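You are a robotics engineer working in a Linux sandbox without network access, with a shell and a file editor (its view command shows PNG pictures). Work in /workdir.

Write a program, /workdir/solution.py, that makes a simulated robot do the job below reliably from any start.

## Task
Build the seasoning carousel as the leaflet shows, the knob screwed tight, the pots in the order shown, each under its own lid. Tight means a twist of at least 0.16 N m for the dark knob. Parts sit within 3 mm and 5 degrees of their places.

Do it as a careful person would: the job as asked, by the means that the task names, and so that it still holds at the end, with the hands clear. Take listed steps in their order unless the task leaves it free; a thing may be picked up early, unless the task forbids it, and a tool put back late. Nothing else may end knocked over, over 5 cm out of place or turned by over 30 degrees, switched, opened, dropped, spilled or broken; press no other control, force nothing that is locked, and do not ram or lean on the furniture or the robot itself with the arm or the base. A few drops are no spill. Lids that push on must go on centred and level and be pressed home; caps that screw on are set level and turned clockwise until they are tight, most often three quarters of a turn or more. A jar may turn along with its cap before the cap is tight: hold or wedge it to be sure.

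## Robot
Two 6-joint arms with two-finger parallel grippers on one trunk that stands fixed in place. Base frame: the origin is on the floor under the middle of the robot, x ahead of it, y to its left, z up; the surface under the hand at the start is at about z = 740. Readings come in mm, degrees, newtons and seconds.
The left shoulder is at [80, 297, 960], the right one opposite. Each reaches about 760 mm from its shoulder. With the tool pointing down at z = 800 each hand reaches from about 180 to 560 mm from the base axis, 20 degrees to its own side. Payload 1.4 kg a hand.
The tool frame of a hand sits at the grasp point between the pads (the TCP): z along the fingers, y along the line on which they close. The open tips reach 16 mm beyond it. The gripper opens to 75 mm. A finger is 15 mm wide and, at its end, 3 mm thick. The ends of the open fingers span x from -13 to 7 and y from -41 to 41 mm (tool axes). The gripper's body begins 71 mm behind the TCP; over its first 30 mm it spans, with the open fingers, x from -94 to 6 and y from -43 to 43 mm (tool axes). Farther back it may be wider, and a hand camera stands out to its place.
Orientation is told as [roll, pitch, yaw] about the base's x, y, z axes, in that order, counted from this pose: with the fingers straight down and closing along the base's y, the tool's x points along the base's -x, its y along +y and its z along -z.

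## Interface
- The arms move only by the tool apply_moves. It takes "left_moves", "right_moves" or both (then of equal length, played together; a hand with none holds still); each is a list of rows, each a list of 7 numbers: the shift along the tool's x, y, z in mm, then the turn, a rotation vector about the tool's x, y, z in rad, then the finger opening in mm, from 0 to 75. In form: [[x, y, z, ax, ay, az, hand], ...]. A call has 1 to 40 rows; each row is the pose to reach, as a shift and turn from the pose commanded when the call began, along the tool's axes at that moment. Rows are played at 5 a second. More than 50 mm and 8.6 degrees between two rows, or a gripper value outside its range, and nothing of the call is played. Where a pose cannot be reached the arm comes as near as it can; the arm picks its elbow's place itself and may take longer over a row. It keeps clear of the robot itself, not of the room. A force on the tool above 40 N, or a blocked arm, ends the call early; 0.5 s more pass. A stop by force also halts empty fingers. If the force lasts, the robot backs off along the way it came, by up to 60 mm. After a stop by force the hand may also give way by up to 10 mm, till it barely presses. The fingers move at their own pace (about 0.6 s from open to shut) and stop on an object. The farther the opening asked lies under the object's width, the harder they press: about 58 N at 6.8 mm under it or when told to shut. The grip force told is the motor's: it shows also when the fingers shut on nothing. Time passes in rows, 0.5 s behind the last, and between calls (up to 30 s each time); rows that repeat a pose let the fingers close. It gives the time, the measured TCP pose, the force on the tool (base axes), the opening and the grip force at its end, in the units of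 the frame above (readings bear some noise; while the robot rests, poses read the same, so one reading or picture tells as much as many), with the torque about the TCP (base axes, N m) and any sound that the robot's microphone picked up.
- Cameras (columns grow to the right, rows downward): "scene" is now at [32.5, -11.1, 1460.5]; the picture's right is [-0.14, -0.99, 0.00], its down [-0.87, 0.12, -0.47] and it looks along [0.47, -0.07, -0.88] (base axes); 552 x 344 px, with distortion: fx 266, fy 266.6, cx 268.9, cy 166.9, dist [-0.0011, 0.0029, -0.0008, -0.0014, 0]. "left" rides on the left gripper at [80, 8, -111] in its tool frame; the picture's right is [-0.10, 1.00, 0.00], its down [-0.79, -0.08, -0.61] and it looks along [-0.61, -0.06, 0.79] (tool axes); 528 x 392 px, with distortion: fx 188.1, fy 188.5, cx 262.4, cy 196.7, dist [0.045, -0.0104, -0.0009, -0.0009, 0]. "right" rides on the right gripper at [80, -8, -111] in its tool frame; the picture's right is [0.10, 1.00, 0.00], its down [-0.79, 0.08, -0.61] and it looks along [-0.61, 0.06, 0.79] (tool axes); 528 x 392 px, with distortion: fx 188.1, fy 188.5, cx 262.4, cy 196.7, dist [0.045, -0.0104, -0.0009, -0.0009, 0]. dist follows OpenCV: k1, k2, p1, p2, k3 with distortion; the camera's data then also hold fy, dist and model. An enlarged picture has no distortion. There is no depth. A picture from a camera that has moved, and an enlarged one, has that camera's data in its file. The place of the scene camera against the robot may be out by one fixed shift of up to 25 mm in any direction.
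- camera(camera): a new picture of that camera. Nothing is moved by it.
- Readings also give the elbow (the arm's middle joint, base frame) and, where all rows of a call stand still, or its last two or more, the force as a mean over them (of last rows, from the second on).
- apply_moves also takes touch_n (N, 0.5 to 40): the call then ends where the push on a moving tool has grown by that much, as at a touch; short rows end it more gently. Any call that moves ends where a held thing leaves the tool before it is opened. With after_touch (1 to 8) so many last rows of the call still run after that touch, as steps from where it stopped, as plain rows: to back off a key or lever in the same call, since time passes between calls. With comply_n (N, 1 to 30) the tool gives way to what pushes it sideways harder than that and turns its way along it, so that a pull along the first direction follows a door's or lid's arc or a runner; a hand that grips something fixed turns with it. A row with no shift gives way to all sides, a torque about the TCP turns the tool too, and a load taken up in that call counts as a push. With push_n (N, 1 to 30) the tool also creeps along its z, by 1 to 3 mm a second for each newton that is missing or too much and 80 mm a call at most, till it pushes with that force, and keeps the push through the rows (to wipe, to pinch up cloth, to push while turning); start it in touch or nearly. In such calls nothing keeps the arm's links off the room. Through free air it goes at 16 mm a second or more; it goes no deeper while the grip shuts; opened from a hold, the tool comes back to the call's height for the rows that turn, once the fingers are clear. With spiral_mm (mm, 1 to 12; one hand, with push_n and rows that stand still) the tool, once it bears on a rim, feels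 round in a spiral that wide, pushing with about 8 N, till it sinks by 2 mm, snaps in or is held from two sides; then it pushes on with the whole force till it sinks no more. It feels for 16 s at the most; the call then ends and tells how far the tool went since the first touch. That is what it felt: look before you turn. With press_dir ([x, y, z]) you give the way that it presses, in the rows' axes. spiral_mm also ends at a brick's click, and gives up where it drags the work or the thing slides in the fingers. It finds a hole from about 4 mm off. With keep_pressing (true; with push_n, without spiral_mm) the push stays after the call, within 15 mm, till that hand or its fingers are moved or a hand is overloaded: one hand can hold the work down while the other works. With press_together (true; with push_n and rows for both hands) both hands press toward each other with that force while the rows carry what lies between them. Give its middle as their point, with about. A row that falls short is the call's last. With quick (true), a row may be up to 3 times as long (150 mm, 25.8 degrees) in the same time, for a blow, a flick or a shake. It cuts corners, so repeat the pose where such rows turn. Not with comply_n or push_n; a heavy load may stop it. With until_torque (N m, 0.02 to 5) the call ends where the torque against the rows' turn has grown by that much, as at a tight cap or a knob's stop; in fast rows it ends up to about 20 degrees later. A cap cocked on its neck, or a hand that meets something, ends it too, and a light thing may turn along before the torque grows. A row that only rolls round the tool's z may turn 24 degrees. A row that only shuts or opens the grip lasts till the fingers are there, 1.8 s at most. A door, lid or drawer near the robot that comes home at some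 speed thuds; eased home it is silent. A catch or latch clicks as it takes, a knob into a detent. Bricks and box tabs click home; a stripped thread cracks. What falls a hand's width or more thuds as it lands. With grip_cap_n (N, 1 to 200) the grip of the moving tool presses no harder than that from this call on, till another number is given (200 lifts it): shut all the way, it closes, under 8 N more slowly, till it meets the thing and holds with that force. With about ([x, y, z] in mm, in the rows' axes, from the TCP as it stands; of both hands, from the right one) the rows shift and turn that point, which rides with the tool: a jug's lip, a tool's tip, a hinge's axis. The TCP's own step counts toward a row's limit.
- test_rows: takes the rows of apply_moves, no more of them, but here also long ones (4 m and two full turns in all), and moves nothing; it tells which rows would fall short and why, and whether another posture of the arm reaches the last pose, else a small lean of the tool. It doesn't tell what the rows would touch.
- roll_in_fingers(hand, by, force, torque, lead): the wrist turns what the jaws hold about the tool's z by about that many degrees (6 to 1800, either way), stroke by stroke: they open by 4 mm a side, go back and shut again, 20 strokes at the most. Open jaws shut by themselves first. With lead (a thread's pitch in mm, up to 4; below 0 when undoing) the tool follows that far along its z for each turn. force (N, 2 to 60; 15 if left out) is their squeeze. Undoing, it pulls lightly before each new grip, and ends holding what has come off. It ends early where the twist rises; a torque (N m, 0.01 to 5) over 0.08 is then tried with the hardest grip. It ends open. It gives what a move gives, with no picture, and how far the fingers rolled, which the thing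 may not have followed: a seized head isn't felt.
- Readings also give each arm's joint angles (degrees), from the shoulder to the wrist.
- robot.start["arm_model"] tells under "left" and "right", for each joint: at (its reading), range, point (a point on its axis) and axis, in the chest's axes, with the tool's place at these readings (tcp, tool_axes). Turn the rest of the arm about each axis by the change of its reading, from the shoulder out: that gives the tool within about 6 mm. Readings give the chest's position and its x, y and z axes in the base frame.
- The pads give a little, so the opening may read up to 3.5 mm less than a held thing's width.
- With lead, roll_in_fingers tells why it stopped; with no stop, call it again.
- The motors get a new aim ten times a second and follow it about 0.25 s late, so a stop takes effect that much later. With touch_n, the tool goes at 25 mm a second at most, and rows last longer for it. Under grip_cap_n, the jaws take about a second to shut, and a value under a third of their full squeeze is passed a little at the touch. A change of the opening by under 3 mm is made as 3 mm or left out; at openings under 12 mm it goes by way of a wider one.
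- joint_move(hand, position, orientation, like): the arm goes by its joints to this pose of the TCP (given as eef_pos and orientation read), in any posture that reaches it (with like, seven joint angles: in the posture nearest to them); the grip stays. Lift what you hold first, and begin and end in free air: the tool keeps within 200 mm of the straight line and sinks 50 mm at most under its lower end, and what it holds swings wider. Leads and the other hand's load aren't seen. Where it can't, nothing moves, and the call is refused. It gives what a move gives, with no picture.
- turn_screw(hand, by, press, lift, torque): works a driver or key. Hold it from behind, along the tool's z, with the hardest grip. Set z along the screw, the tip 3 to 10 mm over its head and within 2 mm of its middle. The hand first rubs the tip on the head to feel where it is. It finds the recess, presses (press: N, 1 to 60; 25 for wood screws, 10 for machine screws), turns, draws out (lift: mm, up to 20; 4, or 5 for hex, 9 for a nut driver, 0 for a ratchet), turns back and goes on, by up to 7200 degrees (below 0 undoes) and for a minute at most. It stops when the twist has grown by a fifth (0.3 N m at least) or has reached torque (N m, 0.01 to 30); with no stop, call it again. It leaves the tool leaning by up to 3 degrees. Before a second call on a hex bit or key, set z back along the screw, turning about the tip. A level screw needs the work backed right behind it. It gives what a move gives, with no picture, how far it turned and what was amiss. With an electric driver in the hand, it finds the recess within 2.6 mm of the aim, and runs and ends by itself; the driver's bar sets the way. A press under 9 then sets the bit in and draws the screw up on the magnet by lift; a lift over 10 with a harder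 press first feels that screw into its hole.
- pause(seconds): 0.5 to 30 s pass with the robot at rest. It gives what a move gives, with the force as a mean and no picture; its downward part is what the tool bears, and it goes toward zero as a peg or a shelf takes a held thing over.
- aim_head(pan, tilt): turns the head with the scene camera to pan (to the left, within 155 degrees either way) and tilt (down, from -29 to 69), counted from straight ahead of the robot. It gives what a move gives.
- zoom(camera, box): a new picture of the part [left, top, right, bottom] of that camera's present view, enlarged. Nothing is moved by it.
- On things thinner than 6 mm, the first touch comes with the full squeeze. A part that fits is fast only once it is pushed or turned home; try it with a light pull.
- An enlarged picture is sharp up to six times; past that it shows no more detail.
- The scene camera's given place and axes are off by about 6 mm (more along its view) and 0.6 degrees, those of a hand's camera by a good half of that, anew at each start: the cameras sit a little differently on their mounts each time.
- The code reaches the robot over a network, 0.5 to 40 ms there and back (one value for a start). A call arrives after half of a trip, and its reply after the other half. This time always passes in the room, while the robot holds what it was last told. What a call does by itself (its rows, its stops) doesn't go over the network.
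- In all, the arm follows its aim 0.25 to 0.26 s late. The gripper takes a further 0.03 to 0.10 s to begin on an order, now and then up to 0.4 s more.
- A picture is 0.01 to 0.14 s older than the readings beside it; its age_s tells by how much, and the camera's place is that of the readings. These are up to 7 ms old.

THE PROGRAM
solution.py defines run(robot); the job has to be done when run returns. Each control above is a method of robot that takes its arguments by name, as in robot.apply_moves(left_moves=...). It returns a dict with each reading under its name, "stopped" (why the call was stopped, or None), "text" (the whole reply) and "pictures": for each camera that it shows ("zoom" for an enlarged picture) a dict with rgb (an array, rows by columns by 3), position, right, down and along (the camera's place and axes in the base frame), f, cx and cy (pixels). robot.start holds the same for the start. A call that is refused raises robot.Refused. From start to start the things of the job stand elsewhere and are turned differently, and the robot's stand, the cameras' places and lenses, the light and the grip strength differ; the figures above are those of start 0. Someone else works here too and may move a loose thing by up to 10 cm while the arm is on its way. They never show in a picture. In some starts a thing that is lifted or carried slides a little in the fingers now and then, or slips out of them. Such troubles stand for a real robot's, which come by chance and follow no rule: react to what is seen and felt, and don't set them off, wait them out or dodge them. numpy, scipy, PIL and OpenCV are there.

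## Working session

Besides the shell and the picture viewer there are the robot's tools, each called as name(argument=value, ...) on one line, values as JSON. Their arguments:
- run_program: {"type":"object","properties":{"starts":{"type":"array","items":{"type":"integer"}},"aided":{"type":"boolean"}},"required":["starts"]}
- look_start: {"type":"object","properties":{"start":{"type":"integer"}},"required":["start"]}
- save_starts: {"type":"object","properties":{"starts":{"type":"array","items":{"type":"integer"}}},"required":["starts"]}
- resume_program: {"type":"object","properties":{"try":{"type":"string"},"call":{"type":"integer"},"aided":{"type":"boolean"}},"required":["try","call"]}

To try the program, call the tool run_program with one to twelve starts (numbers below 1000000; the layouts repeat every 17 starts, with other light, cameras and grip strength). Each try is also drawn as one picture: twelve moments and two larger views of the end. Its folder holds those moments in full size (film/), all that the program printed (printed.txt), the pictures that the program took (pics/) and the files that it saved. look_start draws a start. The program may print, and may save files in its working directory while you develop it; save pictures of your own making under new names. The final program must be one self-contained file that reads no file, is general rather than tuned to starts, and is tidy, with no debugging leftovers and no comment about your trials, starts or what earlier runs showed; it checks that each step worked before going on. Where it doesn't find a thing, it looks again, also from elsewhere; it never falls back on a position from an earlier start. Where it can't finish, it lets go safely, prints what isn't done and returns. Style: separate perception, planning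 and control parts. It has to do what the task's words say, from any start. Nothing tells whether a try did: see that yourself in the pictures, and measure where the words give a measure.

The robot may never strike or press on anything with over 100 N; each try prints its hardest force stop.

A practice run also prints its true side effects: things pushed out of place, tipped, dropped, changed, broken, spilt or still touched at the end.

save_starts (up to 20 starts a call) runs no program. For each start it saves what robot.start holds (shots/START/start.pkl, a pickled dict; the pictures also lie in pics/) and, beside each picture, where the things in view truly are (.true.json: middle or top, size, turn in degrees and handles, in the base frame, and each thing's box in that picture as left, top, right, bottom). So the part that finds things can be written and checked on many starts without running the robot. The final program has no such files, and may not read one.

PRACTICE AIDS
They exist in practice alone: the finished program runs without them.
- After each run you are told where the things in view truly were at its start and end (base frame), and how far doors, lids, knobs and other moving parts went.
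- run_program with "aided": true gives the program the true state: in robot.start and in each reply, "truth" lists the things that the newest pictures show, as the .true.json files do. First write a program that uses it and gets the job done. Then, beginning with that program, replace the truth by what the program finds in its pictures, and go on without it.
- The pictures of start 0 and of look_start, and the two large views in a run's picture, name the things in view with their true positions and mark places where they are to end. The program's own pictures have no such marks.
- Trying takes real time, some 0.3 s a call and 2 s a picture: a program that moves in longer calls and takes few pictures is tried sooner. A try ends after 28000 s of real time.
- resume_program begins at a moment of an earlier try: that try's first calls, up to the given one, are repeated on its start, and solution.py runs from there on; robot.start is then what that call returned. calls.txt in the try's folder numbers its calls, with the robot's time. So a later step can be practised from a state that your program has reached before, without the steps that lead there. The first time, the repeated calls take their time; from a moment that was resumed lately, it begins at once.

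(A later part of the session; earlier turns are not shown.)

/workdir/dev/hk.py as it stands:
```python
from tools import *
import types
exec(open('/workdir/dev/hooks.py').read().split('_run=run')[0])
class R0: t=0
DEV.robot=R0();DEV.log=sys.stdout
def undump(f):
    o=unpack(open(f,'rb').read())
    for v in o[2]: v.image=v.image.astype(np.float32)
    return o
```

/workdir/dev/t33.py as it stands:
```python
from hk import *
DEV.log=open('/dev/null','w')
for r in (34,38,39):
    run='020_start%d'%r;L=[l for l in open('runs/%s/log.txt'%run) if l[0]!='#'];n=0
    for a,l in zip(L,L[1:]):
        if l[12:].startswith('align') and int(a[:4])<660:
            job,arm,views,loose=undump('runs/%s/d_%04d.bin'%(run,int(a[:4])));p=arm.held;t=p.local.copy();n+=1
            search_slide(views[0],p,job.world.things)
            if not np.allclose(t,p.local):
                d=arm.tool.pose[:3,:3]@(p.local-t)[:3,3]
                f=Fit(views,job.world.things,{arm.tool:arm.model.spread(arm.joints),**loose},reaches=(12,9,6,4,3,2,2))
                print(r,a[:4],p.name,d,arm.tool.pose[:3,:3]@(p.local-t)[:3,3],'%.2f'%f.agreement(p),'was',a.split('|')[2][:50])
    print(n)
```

```bash
cd /workdir && echo "note=lambda *a,**k:0" >> dev/tools.py && OMP_NUM_THREADS=1 python dev/t33.py; (OMP_NUM_THREADS=1 python dev/t16.py 19 23 24 > /tmp/a.txt &  OMP_NUM_THREADS=1 python dev/t16.py 28 29 33 > /tmp/b.txt; wait); cat /tmp/a.txt /tmp/b.txt
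```

```text
50
38  328 knob [ -0.89   0.41 -11.66] [  0.16  -0.09 -12.58] 0.91 was  knob 0.35 [-1.85 -0.53 -0.83 -0.35  0.2   0.16]

38  332 knob [-9.58  5.67 -0.98] [-9.53  5.6  -1.1 ] 0.56 was  knob 0.30 [-1.11 -0.92 -1.95  0.38 -0.04 -0.05]

38  336 knob [-9.89  5.68 -0.08] [-10.34   5.88  -0.38] 0.66 was  knob 0.36 [-0.7  -0.44 -0.57 -0.11  0.05 -0.01]

38  340 knob [-3.26  1.8  -5.21] [-3.37  1.9  -5.85] 0.87 was  knob 0.43 [-0.73 -0.78 -0.84  0.14 -0.07 -0.02]

38  344 knob [-2.23  1.24 -5.87] [-2.22  1.2  -6.19] 0.79 was  knob 0.52 [-0.62 -2.96 -2.55  0.4  -0.2  -0.02]

55
48
19 base [555. -50.]:  platter r 3.1 30/57>29/57 | 27s
23 base [ 505. -200.]:  ball 2 l 6.0 -20/54>-50/54 | 22s
24 base [ 505. -200.]:  green lid r 10.7 40/60>20/60 | 25s
28 base [505.  -0.]:  bush l 4.0 -30/66>-30/66 | 28s
29 base [505.   0.]:  knob l 4.4 -50/57>-30/57 | 26s
33 base [505. 200.]:  FAIL ball 8 | red lid l 2.5 -30/57>-20/57 | 23s
```

```bash
cd /workdir && ls && wc -l src/*.py
```

```text
build.py
dev
pics
plot.py
reach.py
runs
sheet.py
shots
solution.py
src
src_v1
start0
   375 src/a_geometry.py
   242 src/b_fit.py
   296 src/c_find.py
   157 src/d_model.py
   257 src/e_plan.py
   273 src/f_control.py
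   480 src/g_job.py
  2080 total
```

```bash
cd /workdir && cat src/g_job.py
```

```text
class Eyes:
    """Keeps what is known of the room, and of the hands' true places, up to date with the cameras."""

    LOOKOUTS = (((400, 150, 930), -24, 10), ((430, 400, 900), -15, 25), ((520, 0, 900), -8, 30))
    SEARCH = (((330, 120, 900), -20, 0), ((380, 420, 900), 10, 10), ((600, 400, 900), 5, 35), ((620, 170, 900), -35, 35))
    HEAD_AIMS = ((0, 55), (6, 52), (-6, 57))
    FINGER_BOX = [176, 140, 352, 270]
    HEAD_SPREAD = np.array([13, 13, 18, 0.012, 0.012, 0.012])

    def __init__(self, robot, arms, world):
        self.robot, self.arms, self.world = robot, arms, world
        self.head = self.order = None

    def first_survey(self):
        """Finds the things and reads the leaflet; if the base or the leaflet doesn't show, turns the head and tries again."""
        for pan, tilt in self.HEAD_AIMS:
            for body in self.world.all:
                self.world.forget(body)
            self.head = Head(self.robot, pan, tilt)
            view = self.head.panorama()
            self.world.find_missing(view, self.HEAD_SPREAD, 30.0)
            self.order = read_leaflet(view)
            note("survey, missing", [body.name for body in self.world.missing], self.order)  # dbg
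            show(view, self.world.things, "survey")  # dbg
            dump(DEV.job, None, [view], {})  # dbg
            if self.order and self.world.base.local is not None:
                return
        raise Trouble("the base or the leaflet isn't to be seen")

    def survey(self, seated):
        """Parks the arms, checks the loose things and some seated ones, and looks for what is missing."""
        world = self.world
        for arm in self.arms:
            arm.park(world.things)
        view = self.head.panorama()
        dump(DEV.job, None, [view], {})  # dbg
        world.verify(view, self.HEAD_SPREAD / 100, seated)
        lost = [body.name for body in world.missing]  # dbg
        world.find_missing(view, self.HEAD_SPREAD / 100)
        note("survey, lost", lost, "missing", [body.name for body in world.missing])  # dbg
        show(view, world.things, "survey")  # dbg

    def _visit(self, arm, lookout):
        (x, y, z), azimuth, lean = lookout
        goal = pose((x, y * arm.side, z), leaning(azimuth * arm.side * DEG, lean * DEG))
        arm.travel(route(arm, goal, self.world.things, 30, 40))
        arm.rest()

    def calibrate(self, arm):
        """Learns where a hand and its camera truly are, from a few looks over the table."""
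        mounted = False
        for lookout in self.LOOKOUTS:
            self._visit(arm, lookout)
            mounted = mounted or calibrate_mount(arm.view(self.FINGER_BOX), arm.tool, arm.opening)
            self.look(arm, {})
        arm.park(self.world.things)

    def search(self, wanted):
        """Looks for missing parts from elsewhere, with the hands' cameras."""
        for arm in self.arms:
            for lookout in self.SEARCH:
                if any(part.local is not None for part in wanted):
                    break
                self._visit(arm, lookout)
                fit = self.look(arm, {})
                if fit:
                    self.world.find_missing(fit.views[0], np.zeros(6))
            arm.park(self.world.things)

    def _fit(self, arm, loose, from_head):
        views, things = [arm.view()], self.world.things
        arm.cover(views[0], 2)
        if from_head is not None:
            views.append(self.head.close_up(from_head.position, from_head.shape.radius + 25))
            arm.cover(views[1], 5)
            loose = {**loose, self.head.camera: self.HEAD_SPREAD / 200}
        spread = arm.model.spread(arm.joints)
        doubt = np.sqrt(np.diag(spread)[3:].max())
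        dump(DEV.job, arm, views, loose)  # dbg
        before = {body: body.pose for body in [arm.tool, *loose]}  # dbg
        if doubt > 0.7 * DEG:
            fixed = [body for body in things if body is not arm.held]
            arm.tool.local = search_turn(views[0], fixed, min(3 * doubt, 10 * DEG)) @ arm.tool.local
        for body in loose:
            if body is arm.held:
                search_slide(views[0], body, things)
            elif body.kind == "platter" and body.parent is self.world.base:
                search_spin(views[0], body, things)
        fit = Fit(views, things, {arm.tool: spread, **loose}, reaches=(12, 9, 6, 4, 3, 2, 2))
        note("look %.2f %d" % (fit.agreement(), sum(fit.support.values())), *["| %s %.2f %s" % (body.name, fit.agreement(body) if body.kind else fit.surprise(body), twist_between(before[body], body.pose) / np.r_[1, 1, 1, DEG, DEG, DEG]) for body in before if body is not self.head.camera and body.kind != "base"])  # dbg
        for view in views:  # dbg
            show(view, things, "look")  # dbg
        return fit

    def look(self, arm, loose, from_head=None):
        """Sets a hand's pose and those of some loose things right by the hand's camera; gives the fit, if it is good.

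        A picture that is far from what was expected may have caught the arm before it was at rest, and is taken again.
        """
        before = {body: body.local for body in [self.head.camera, *loose]}
        for attempt in range(3):
            if attempt == 2:
                arm.model.loosen()
            fit = self._fit(arm, loose, from_head)
            moved = [None] + [body for body in self.world.loose if body in fit.samples]
            agreement = max(fit.agreement(*(other for other in fit.samples if other is not body)) for body in moved)
            if agreement > 0.55 and (attempt or fit.surprise(arm.tool) < 4):
                arm.model.learn(arm.joints, arm.tool.pose, fit.spread(arm.tool))
                return fit
            for body, local in before.items():
                body.local = local
            arm.rest()
        return None


def grip_spread(part, scale):
    """The covariance of a held part's pose: it can slide and swing between the pads."""
    lever = np.block([[np.eye(3), np.cross(np.eye(3), apply(inverse(part.local), PAD_MIDDLE))], [np.zeros((3, 3)), np.eye(3)]])
    own = lever @ np.kron(np.eye(2), part.local[:3, :3].T)
    swing = 0.0 if part.shape.sphere else DEG
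    spread = own @ np.diag(np.square([2, 0.4, 2, 0.6 * swing, 2.5 * swing, 0.6 * swing])) @ own.T
    spread[5, 5] += (2 * swing) ** 2
    return spread * scale ** 2


def support_spreads(seat):
    """The things under a seat, and how far they may be from where they are thought to be."""
    return {body: [0.3, 0.3, 0.2, 0.1 * DEG, 0.1 * DEG, 2 * DEG * (body.kind in ("cage", "platter"))]
            for body in seat.lineage()[1:]}


class Hands:
    """Takes parts up, sets them on their seats and screws the knob down, checking each by sight and touch."""

    TIGHT = 0.23  # N m beyond the joints' friction
    SCREW_GRIP = 36.0  # N; the pads slip on the knob at about 0.35 N m

    def __init__(self, arms, world, eyes):
        self.arms, self.world, self.eyes = arms, world, eyes
        self.doubted = set()

    def approach(self, arm, goal):
        for other in self.arms:
            if other is not arm:
                other.park(self.world.things)
        arm.travel(route(arm, goal, self.world.things))

    def check_place(self, arm, part):
        """Looks at a loose part under the hand, and makes sure that neither it nor a thing near it was moved."""
        fit = self.eyes.look(arm, {part: resting_spread(part.pose, 2.0)})
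        if not fit:
            raise Trouble(f"the {arm.hand} camera doesn't show what it should")
        for body in self.world.loose:
            least = (0.35 if body is part else 0.2) - 0.2 * (body in self.doubted)
            near = np.linalg.norm(body.position - part.position) < body.shape.radius + 150
            if near and (body is part or fit.samples.get(body, 0) > 12) and fit.agreement(body) < least:
                self.doubted.add(body)
                raise Trouble(f"the {body.name} isn't where it was")

    def pick(self, move):
        arm, part, handling = move.arm, move.part, HANDLING[move.part.kind]

        def grasp(height):
            return shifted(grasp_poses(part.kind, part.position, move.pick), UP * height)
        point = PAD_MIDDLE
        over = part.shape.height - handling.tip
        arm.grip = handling.width + 2 * FINGER_ROOM
        self.approach(arm, grasp(over + 22))
        for height in (over + 6, over / 2):
            self.check_place(arm, part)
            arm.aim(grasp(height), point)
            arm.settle(grasp(height), point, 2.5)
        arm.aim(grasp(0), point)
        arm.settle(grasp(0), point, 1.5)
        note("grasp off", arm.offset(grasp(0), point))  # dbg
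        arm.set_grip(handling.width - 9, grip_cap_n=200)
        note("width", arm.opening, arm.reply[arm.hand + "_finger_force"])  # dbg
        if abs(arm.opening + 1.5 - handling.width) > 3.5:
            arm.set_grip(handling.width + 2 * FINGER_ROOM)
            raise Trouble(f"the fingers missed the {part.name}")
        part.attach(arm.tool)
        axis = part.local[:3, 2]
        middle = part.local[:3, 3] + axis * ((PAD_MIDDLE - part.local[:3, 3]) @ axis)
        part.local = turned(shifted(part.local, (0, -middle[1], 0)), np.cross(axis, axis * (1, 0, 1)), middle * (1, 0, 1))
        arm.hold(part)
        self.doubted.clear()

    def align(self, move):
        """Brings a held part over its seat, looking and correcting on the way down; tells whether it got there."""
        arm, part, seat, handling = move.arm, move.part, move.seat, HANDLING[move.part.kind]
        tolerance = handling.tolerance if seat.parent else 4.0

        def goal(height):
            return shifted(entering_pose(part, seat, move.put), UP * (entry_height(seat) + height))
        height = 24
        self.approach(arm, goal(height))
        for turn in range(6):
            if not arm.holds:
                raise Trouble(f"the {part.name} slipped out")
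            loose = {part: grip_spread(part, 0.5 if turn else 1), **support_spreads(seat)}
            if not self.eyes.look(arm, loose, part if part.shape.radius > 30 and seat.parent else None):
                raise Trouble(f"the {arm.hand} camera doesn't show what it should")
            point = apply(part.local, UP * part.shape.sphere)
            offset = arm.offset(goal(height), point)
            note("align", height, offset, "tilt %.1f" % (tilt_of(part.pose) / DEG))  # dbg
            if height <= 6 and np.linalg.norm(offset[:2]) < tolerance + 0.15 * turn:
                break
            height = 13 if height > 13 and np.linalg.norm(offset[:2]) > 4 else 5
            arm.aim(goal(height), point)
            arm.settle(goal(height), point, tolerance, 2)
            if height == 5 and tolerance > 1.2:
                break
        return np.linalg.norm(arm.offset(goal(height), point)[:2]) < tolerance + 2

    def lower(self, move):
        """Lets a held part straight down, in steps short enough to meet a rim gently; tells whether it went in."""
        arm, part, seat = move.arm, move.part, move.seat
        point = apply(part.local, UP * part.shape.sphere)
        if release_height(part.kind, seat):
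            goal = shifted(placing_pose(part, seat, move.put), UP * release_height(part.kind, seat))
            arm.aim(goal, point)
            arm.settle(goal, point, 1.8)
            note("release at", arm.offset(goal, point))  # dbg
            return np.linalg.norm(arm.offset(goal, point)[:2]) < 4

        def height(tool):
            return apply(tool, point)[2] - part.shape.sphere - seat.position[2]
        level, end = arm.tool.pose, -2.0
        if dips(seat):
            level = placing_pose(part, seat, move.put)
            dipped = shifted(entering_pose(part, seat, move.put), UP * (entry_height(seat) - 4.5))
            forward = np.cross(dipped[:3, 1], UP)
            arm.slide(dipped, 30, free=False)
            note("dipped", arm.offset(dipped, point), arm.reply[arm.hand + "_force"])  # dbg
            arm.slide(shifted(dipped, forward * (DIP_SHORT + 2.5) - UP * 2), 20, free=False)
            note("forward", part.position - seat.position, arm.reply[arm.hand + "_force"])  # dbg
        for stop in [*np.arange(entry_height(seat) - 7, end + 4, -18), end]:
            arm.slide(shifted(level, UP * (stop - height(level))), free=False)
            reached = height(arm.tool.pose)
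            note("lower to %.1f: %.1f" % (stop, reached), (part.position - seat.position)[:2], arm.reply[arm.hand + "_force"])  # dbg
            if reached > max(stop, 0) + 4:
                return not seat.parent or reached < entry_height(seat) - 8
        return True

    def release(self, arm, part):
        """Opens the fingers and lifts them off a part."""
        arm.set_grip(HANDLING[part.kind].width + 2 * FINGER_ROOM - 4, relax=True)
        arm.hold(None)
        if part.parent is arm.tool:
            part.attach(None)
        arm.slide(shifted(arm.tool.pose, UP * (part.shape.height - HANDLING[part.kind].tip + 15)), 100)

    def check_seat(self, move):
        """Looks whether a part sits on its seat; one that doesn't stays loose where it is."""
        arm, part, seat = move.arm, move.part, move.seat
        part.local = upright(seat.position, yaw_of(part.pose))
        if not seat.parent:
            self.eyes.look(arm, {part: resting_spread(part.pose, 2.5)})
            return
        part.attach(seat.parent)
        if part.shape.sphere:
            return
        fit = self.eyes.look(arm, {part: [2, 2, 3, 3 * DEG, 3 * DEG, 3 * DEG], **support_spreads(seat)}, part)
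        offset = part.position - seat.position
        note("seated", part.name, offset, "tilt %.1f" % (tilt_of(part.pose) / DEG))  # dbg
        if not fit or fit.agreement(part) < 0.4:
            raise Trouble(f"the {part.name} doesn't show on its seat")
        if np.linalg.norm(offset) > 3 or tilt_of(part.pose) > 5 * DEG:
            part.attach(None)
            raise Trouble(f"the {part.name} isn't home")
        part.local = seat.local @ upright((0, 0, 0), yaw_of(part.local))

    def put(self, move):
        for _ in range(4):
            if self.align(move) and self.lower(move):
                break
        else:
            raise Trouble(f"the {move.part.name} doesn't go in")
        self.release(move.arm, move.part)
        self.check_seat(move)

    def tighten(self, arm, knob, sweep):
        """Screws the knob down stroke by stroke, with a grip that slips before the thread can strip."""
        width, loose = HANDLING["knob"].width, {knob: [0, 0, 1.2, 0, 0, 0]}

        def grasps():
            return grasp_poses("knob", knob.position, sweep)
        point = PAD_MIDDLE
        arm.grip = width + 14
        self.approach(arm, shifted(grasps()[0], UP * 35))
        idle, firm, grip = None, 0, self.SCREW_GRIP
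        for stroke in range(int(10 * 360 / (5 * len(sweep) - 5)) + 10):
            if stroke % 4 == 0:
                self.eyes.look(arm, loose)
            arm.settle(grasps()[0], point, 1.5)
            if idle is not None:
                arm.set_grip(width - 9, grip_cap_n=grip)
                if abs(arm.opening - width) > 3:
                    raise Trouble("the fingers missed the knob")
            arm.travel(grasps(), 200, free=idle is None)
            twist = arm.twist(knob.position)
            note("stroke", stroke, "twist %.2f" % twist, "z %.1f" % (knob.local[2, 3] - 66.8), arm.offset(grasps()[-1], point), arm.opening, arm.reply[arm.hand + "_finger_force"], "F", arm.reply[arm.hand + "_force"], "lead5 %.1f" % (arm.lead[5] / DEG), [line for line in arm.reply["text"].split("\n") if "sound" in line or "hear" in line])  # dbg
            if idle is None:
                idle = twist
            else:
                firm = firm + 1 if twist - idle > self.TIGHT else 0
                grip += 8 * (0.6 * self.TIGHT < twist - idle <= self.TIGHT)
                arm.set_grip(width + 14, relax=True)
            if firm == 2:
                break
            arm.travel(grasps()[::-1], 240)
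        self.release(arm, knob)
        self.eyes.look(arm, loose, knob)
        note("knob z %.1f" % (knob.local[2, 3] - 66.8), firm)  # dbg
        if firm < 2 or knob.local[2, 3] > SEAT_HEIGHTS["knob"] + 3:
            raise Trouble("the knob doesn't screw home")


# =====================================================================================
# The job
# =====================================================================================

class Job:
    """Works through the leaflet's steps, and takes up again those that didn't hold."""

    SETBACKS = 12

    def __init__(self, robot):
        self.robot, self.world = robot, World()
        self.arms = [Arm(robot, hand) for hand in HANDS]
        self.eyes = Eyes(robot, self.arms, self.world)
        self.hands = Hands(self.arms, self.world, self.eyes)
        self.move, self.unchecked, self.tight = None, [], False

    def steps(self):
        """The leaflet's steps, each as a list of groups of like parts; the far pots come first."""
        world, order = self.world, self.eyes.order or dict.fromkeys(HUES, 0.0)
        colours = sorted(order, key=lambda colour: -np.cos(order[colour]))
        return [[[world.bush]], [[world.cage]], [world.balls], [[world.platter]], [[world.knob]],
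                [[world.pots[colour]] for colour in colours], [[world.lids[colour]] for colour in colours]]

    def seats(self, part):
        """The free seats that a part may take."""
        world = self.world
        if part.kind == "ball":
            seats = [seat_on(world.cage, "ball", hole) for hole in HOLES]
            return [seat for seat in seats
                    if not any(ball.parent and np.allclose(ball.local[:2, 3], seat.local[:2, 3], atol=5) for ball in world.balls)]
        if part.kind == "pot":
            placed = [pot for pot in world.pots.values() if pot.parent is world.platter]
            turn = -yaw_of(world.platter.pose)
            if placed:
                turn = np.arctan2(placed[0].local[1, 3], placed[0].local[0, 3]) - self.eyes.order[placed[0].colour]
            direction = rotation(UP * (self.eyes.order[part.colour] + turn))[:2, 0]
            return [seat_on(world.platter, "pot", POCKETS[(POCKETS @ direction).argmax()])]
        return [seat_on(world.pots[part.colour] if part.kind == "lid" else world.base, part.kind)]

    def seek(self, parts):
        """Looks for missing parts with the hands and with the head in turn, till one of them shows."""
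        for look_again in (lambda: self.eyes.search(parts), self.inspect) * 2:
            look_again()
            if any(part.local is not None for part in parts):
                return
        raise DeadEnd(f"the {parts[0].name} isn't to be seen")

    def bring(self, parts):
        """Makes the next move that brings one of some like parts to its seat."""
        found = [part for part in parts if part.local is not None]
        if not found:
            self.seek(parts)
            return
        move = Planner(self.arms, self.world.things).next_move(found, self.seats(found[0]))
        if move is None:
            raise DeadEnd(f"the {found[0].name} is out of reach")
        note("MOVE", move.part.name, move.arm.hand, "cost %.1f" % move.cost, describe(move.pick), describe(move.put), move.part.position, "->", move.seat.position)  # dbg
        self.move = move
        self.hands.pick(move)
        self.unchecked.append(move.part)
        self.hands.put(move)

    def screw(self):
        plan = Planner(self.arms, self.world.things).stroke(self.world.knob)
        if plan is None:
            raise DeadEnd("the knob is out of reach")
        arm, sweep = plan
        note("SCREW", arm.hand, describe(sweep[0]), describe(sweep[-1]))  # dbg
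        self.hands.tighten(arm, self.world.knob, sweep)
        self.tight = True

    def inspect(self):
        """Surveys the table, with the parts that were set down since the last time and the tops of the pots."""
        world = self.world
        tops = [world.lids[colour] if world.lids[colour].parent else world.pots[colour] for colour in HUES]
        self.eyes.survey({*self.unchecked, *tops})
        self.unchecked = []

    def advance(self):
        """Does the next thing that is still to do; tells whether there was one."""
        for step in self.steps():
            for group in step:
                parts = [part for part in group if part.parent is None]
                if parts:
                    self.bring(parts)
                    return True
            if any(part in self.unchecked for group in step for part in group):
                self.inspect()
                return True
            if step[0][0] is self.world.knob and not self.tight:
                self.screw()
                return True
        return False

    def free_hands(self):
        """Sets down what a hand still holds; a part that has left the hand over its seat is looked for there."""
        for arm in self.arms:
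            part, move = arm.held, self.move
            if part and arm.holds:
                with contextlib.suppress(Trouble):
                    self.hands.put(Planner(self.arms, self.world.things).set_aside(move))
            if arm.held:
                over_seat = np.linalg.norm((part.position - move.seat.position)[:2]) < 12
                self.hands.release(arm, part)
                if over_seat:
                    with contextlib.suppress(Trouble):
                        self.hands.check_seat(move)
                else:
                    self.world.forget(part)
            if arm.grip < arm.opening - 3:
                arm.set_grip(arm.opening + 12, relax=True)

    def prepare(self):
        for arm in self.arms:
            arm.set_command(arm.park_pose)
            arm.parked = True
        self.eyes.first_survey()
        for arm in self.arms[::-1]:
            self.eyes.calibrate(arm)

    def build(self):
        """Goes on till all is done; after too many setbacks, raises the last of them."""
        setbacks, upset = 0, False
        while True:
            try:
                if upset:
                    self.free_hands()
                    self.inspect()
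                    upset = False
                checkpoint(self)  # dbg
                if not self.advance():
                    return
            except (Trouble, self.robot.Refused) as trouble:
                note("TROUBLE", trouble)  # dbg
                setbacks, upset = setbacks + 1, True
                if setbacks > self.SETBACKS or isinstance(trouble, DeadEnd):
                    raise

    def withdraw(self):
        with contextlib.suppress(Trouble, self.robot.Refused):
            self.free_hands()
        for arm in self.arms:
            with contextlib.suppress(Trouble, self.robot.Refused):
                arm.park(self.world.things)

    def undone(self):
        parts = [part.name for step in self.steps() for group in step for part in group if part.parent is None]
        return parts + ["tightening the knob"] * (not self.tight)


def run(robot):
    job = Job(robot)
    DEV.job = job  # dbg
    try:
        job.prepare()
        job.build()
        print("The carousel is built.")
    except (Trouble, robot.Refused) as trouble:
        job.withdraw()
        print(f"Gave up: {trouble}. Not done: {', '.join(job.undone())}.")
```

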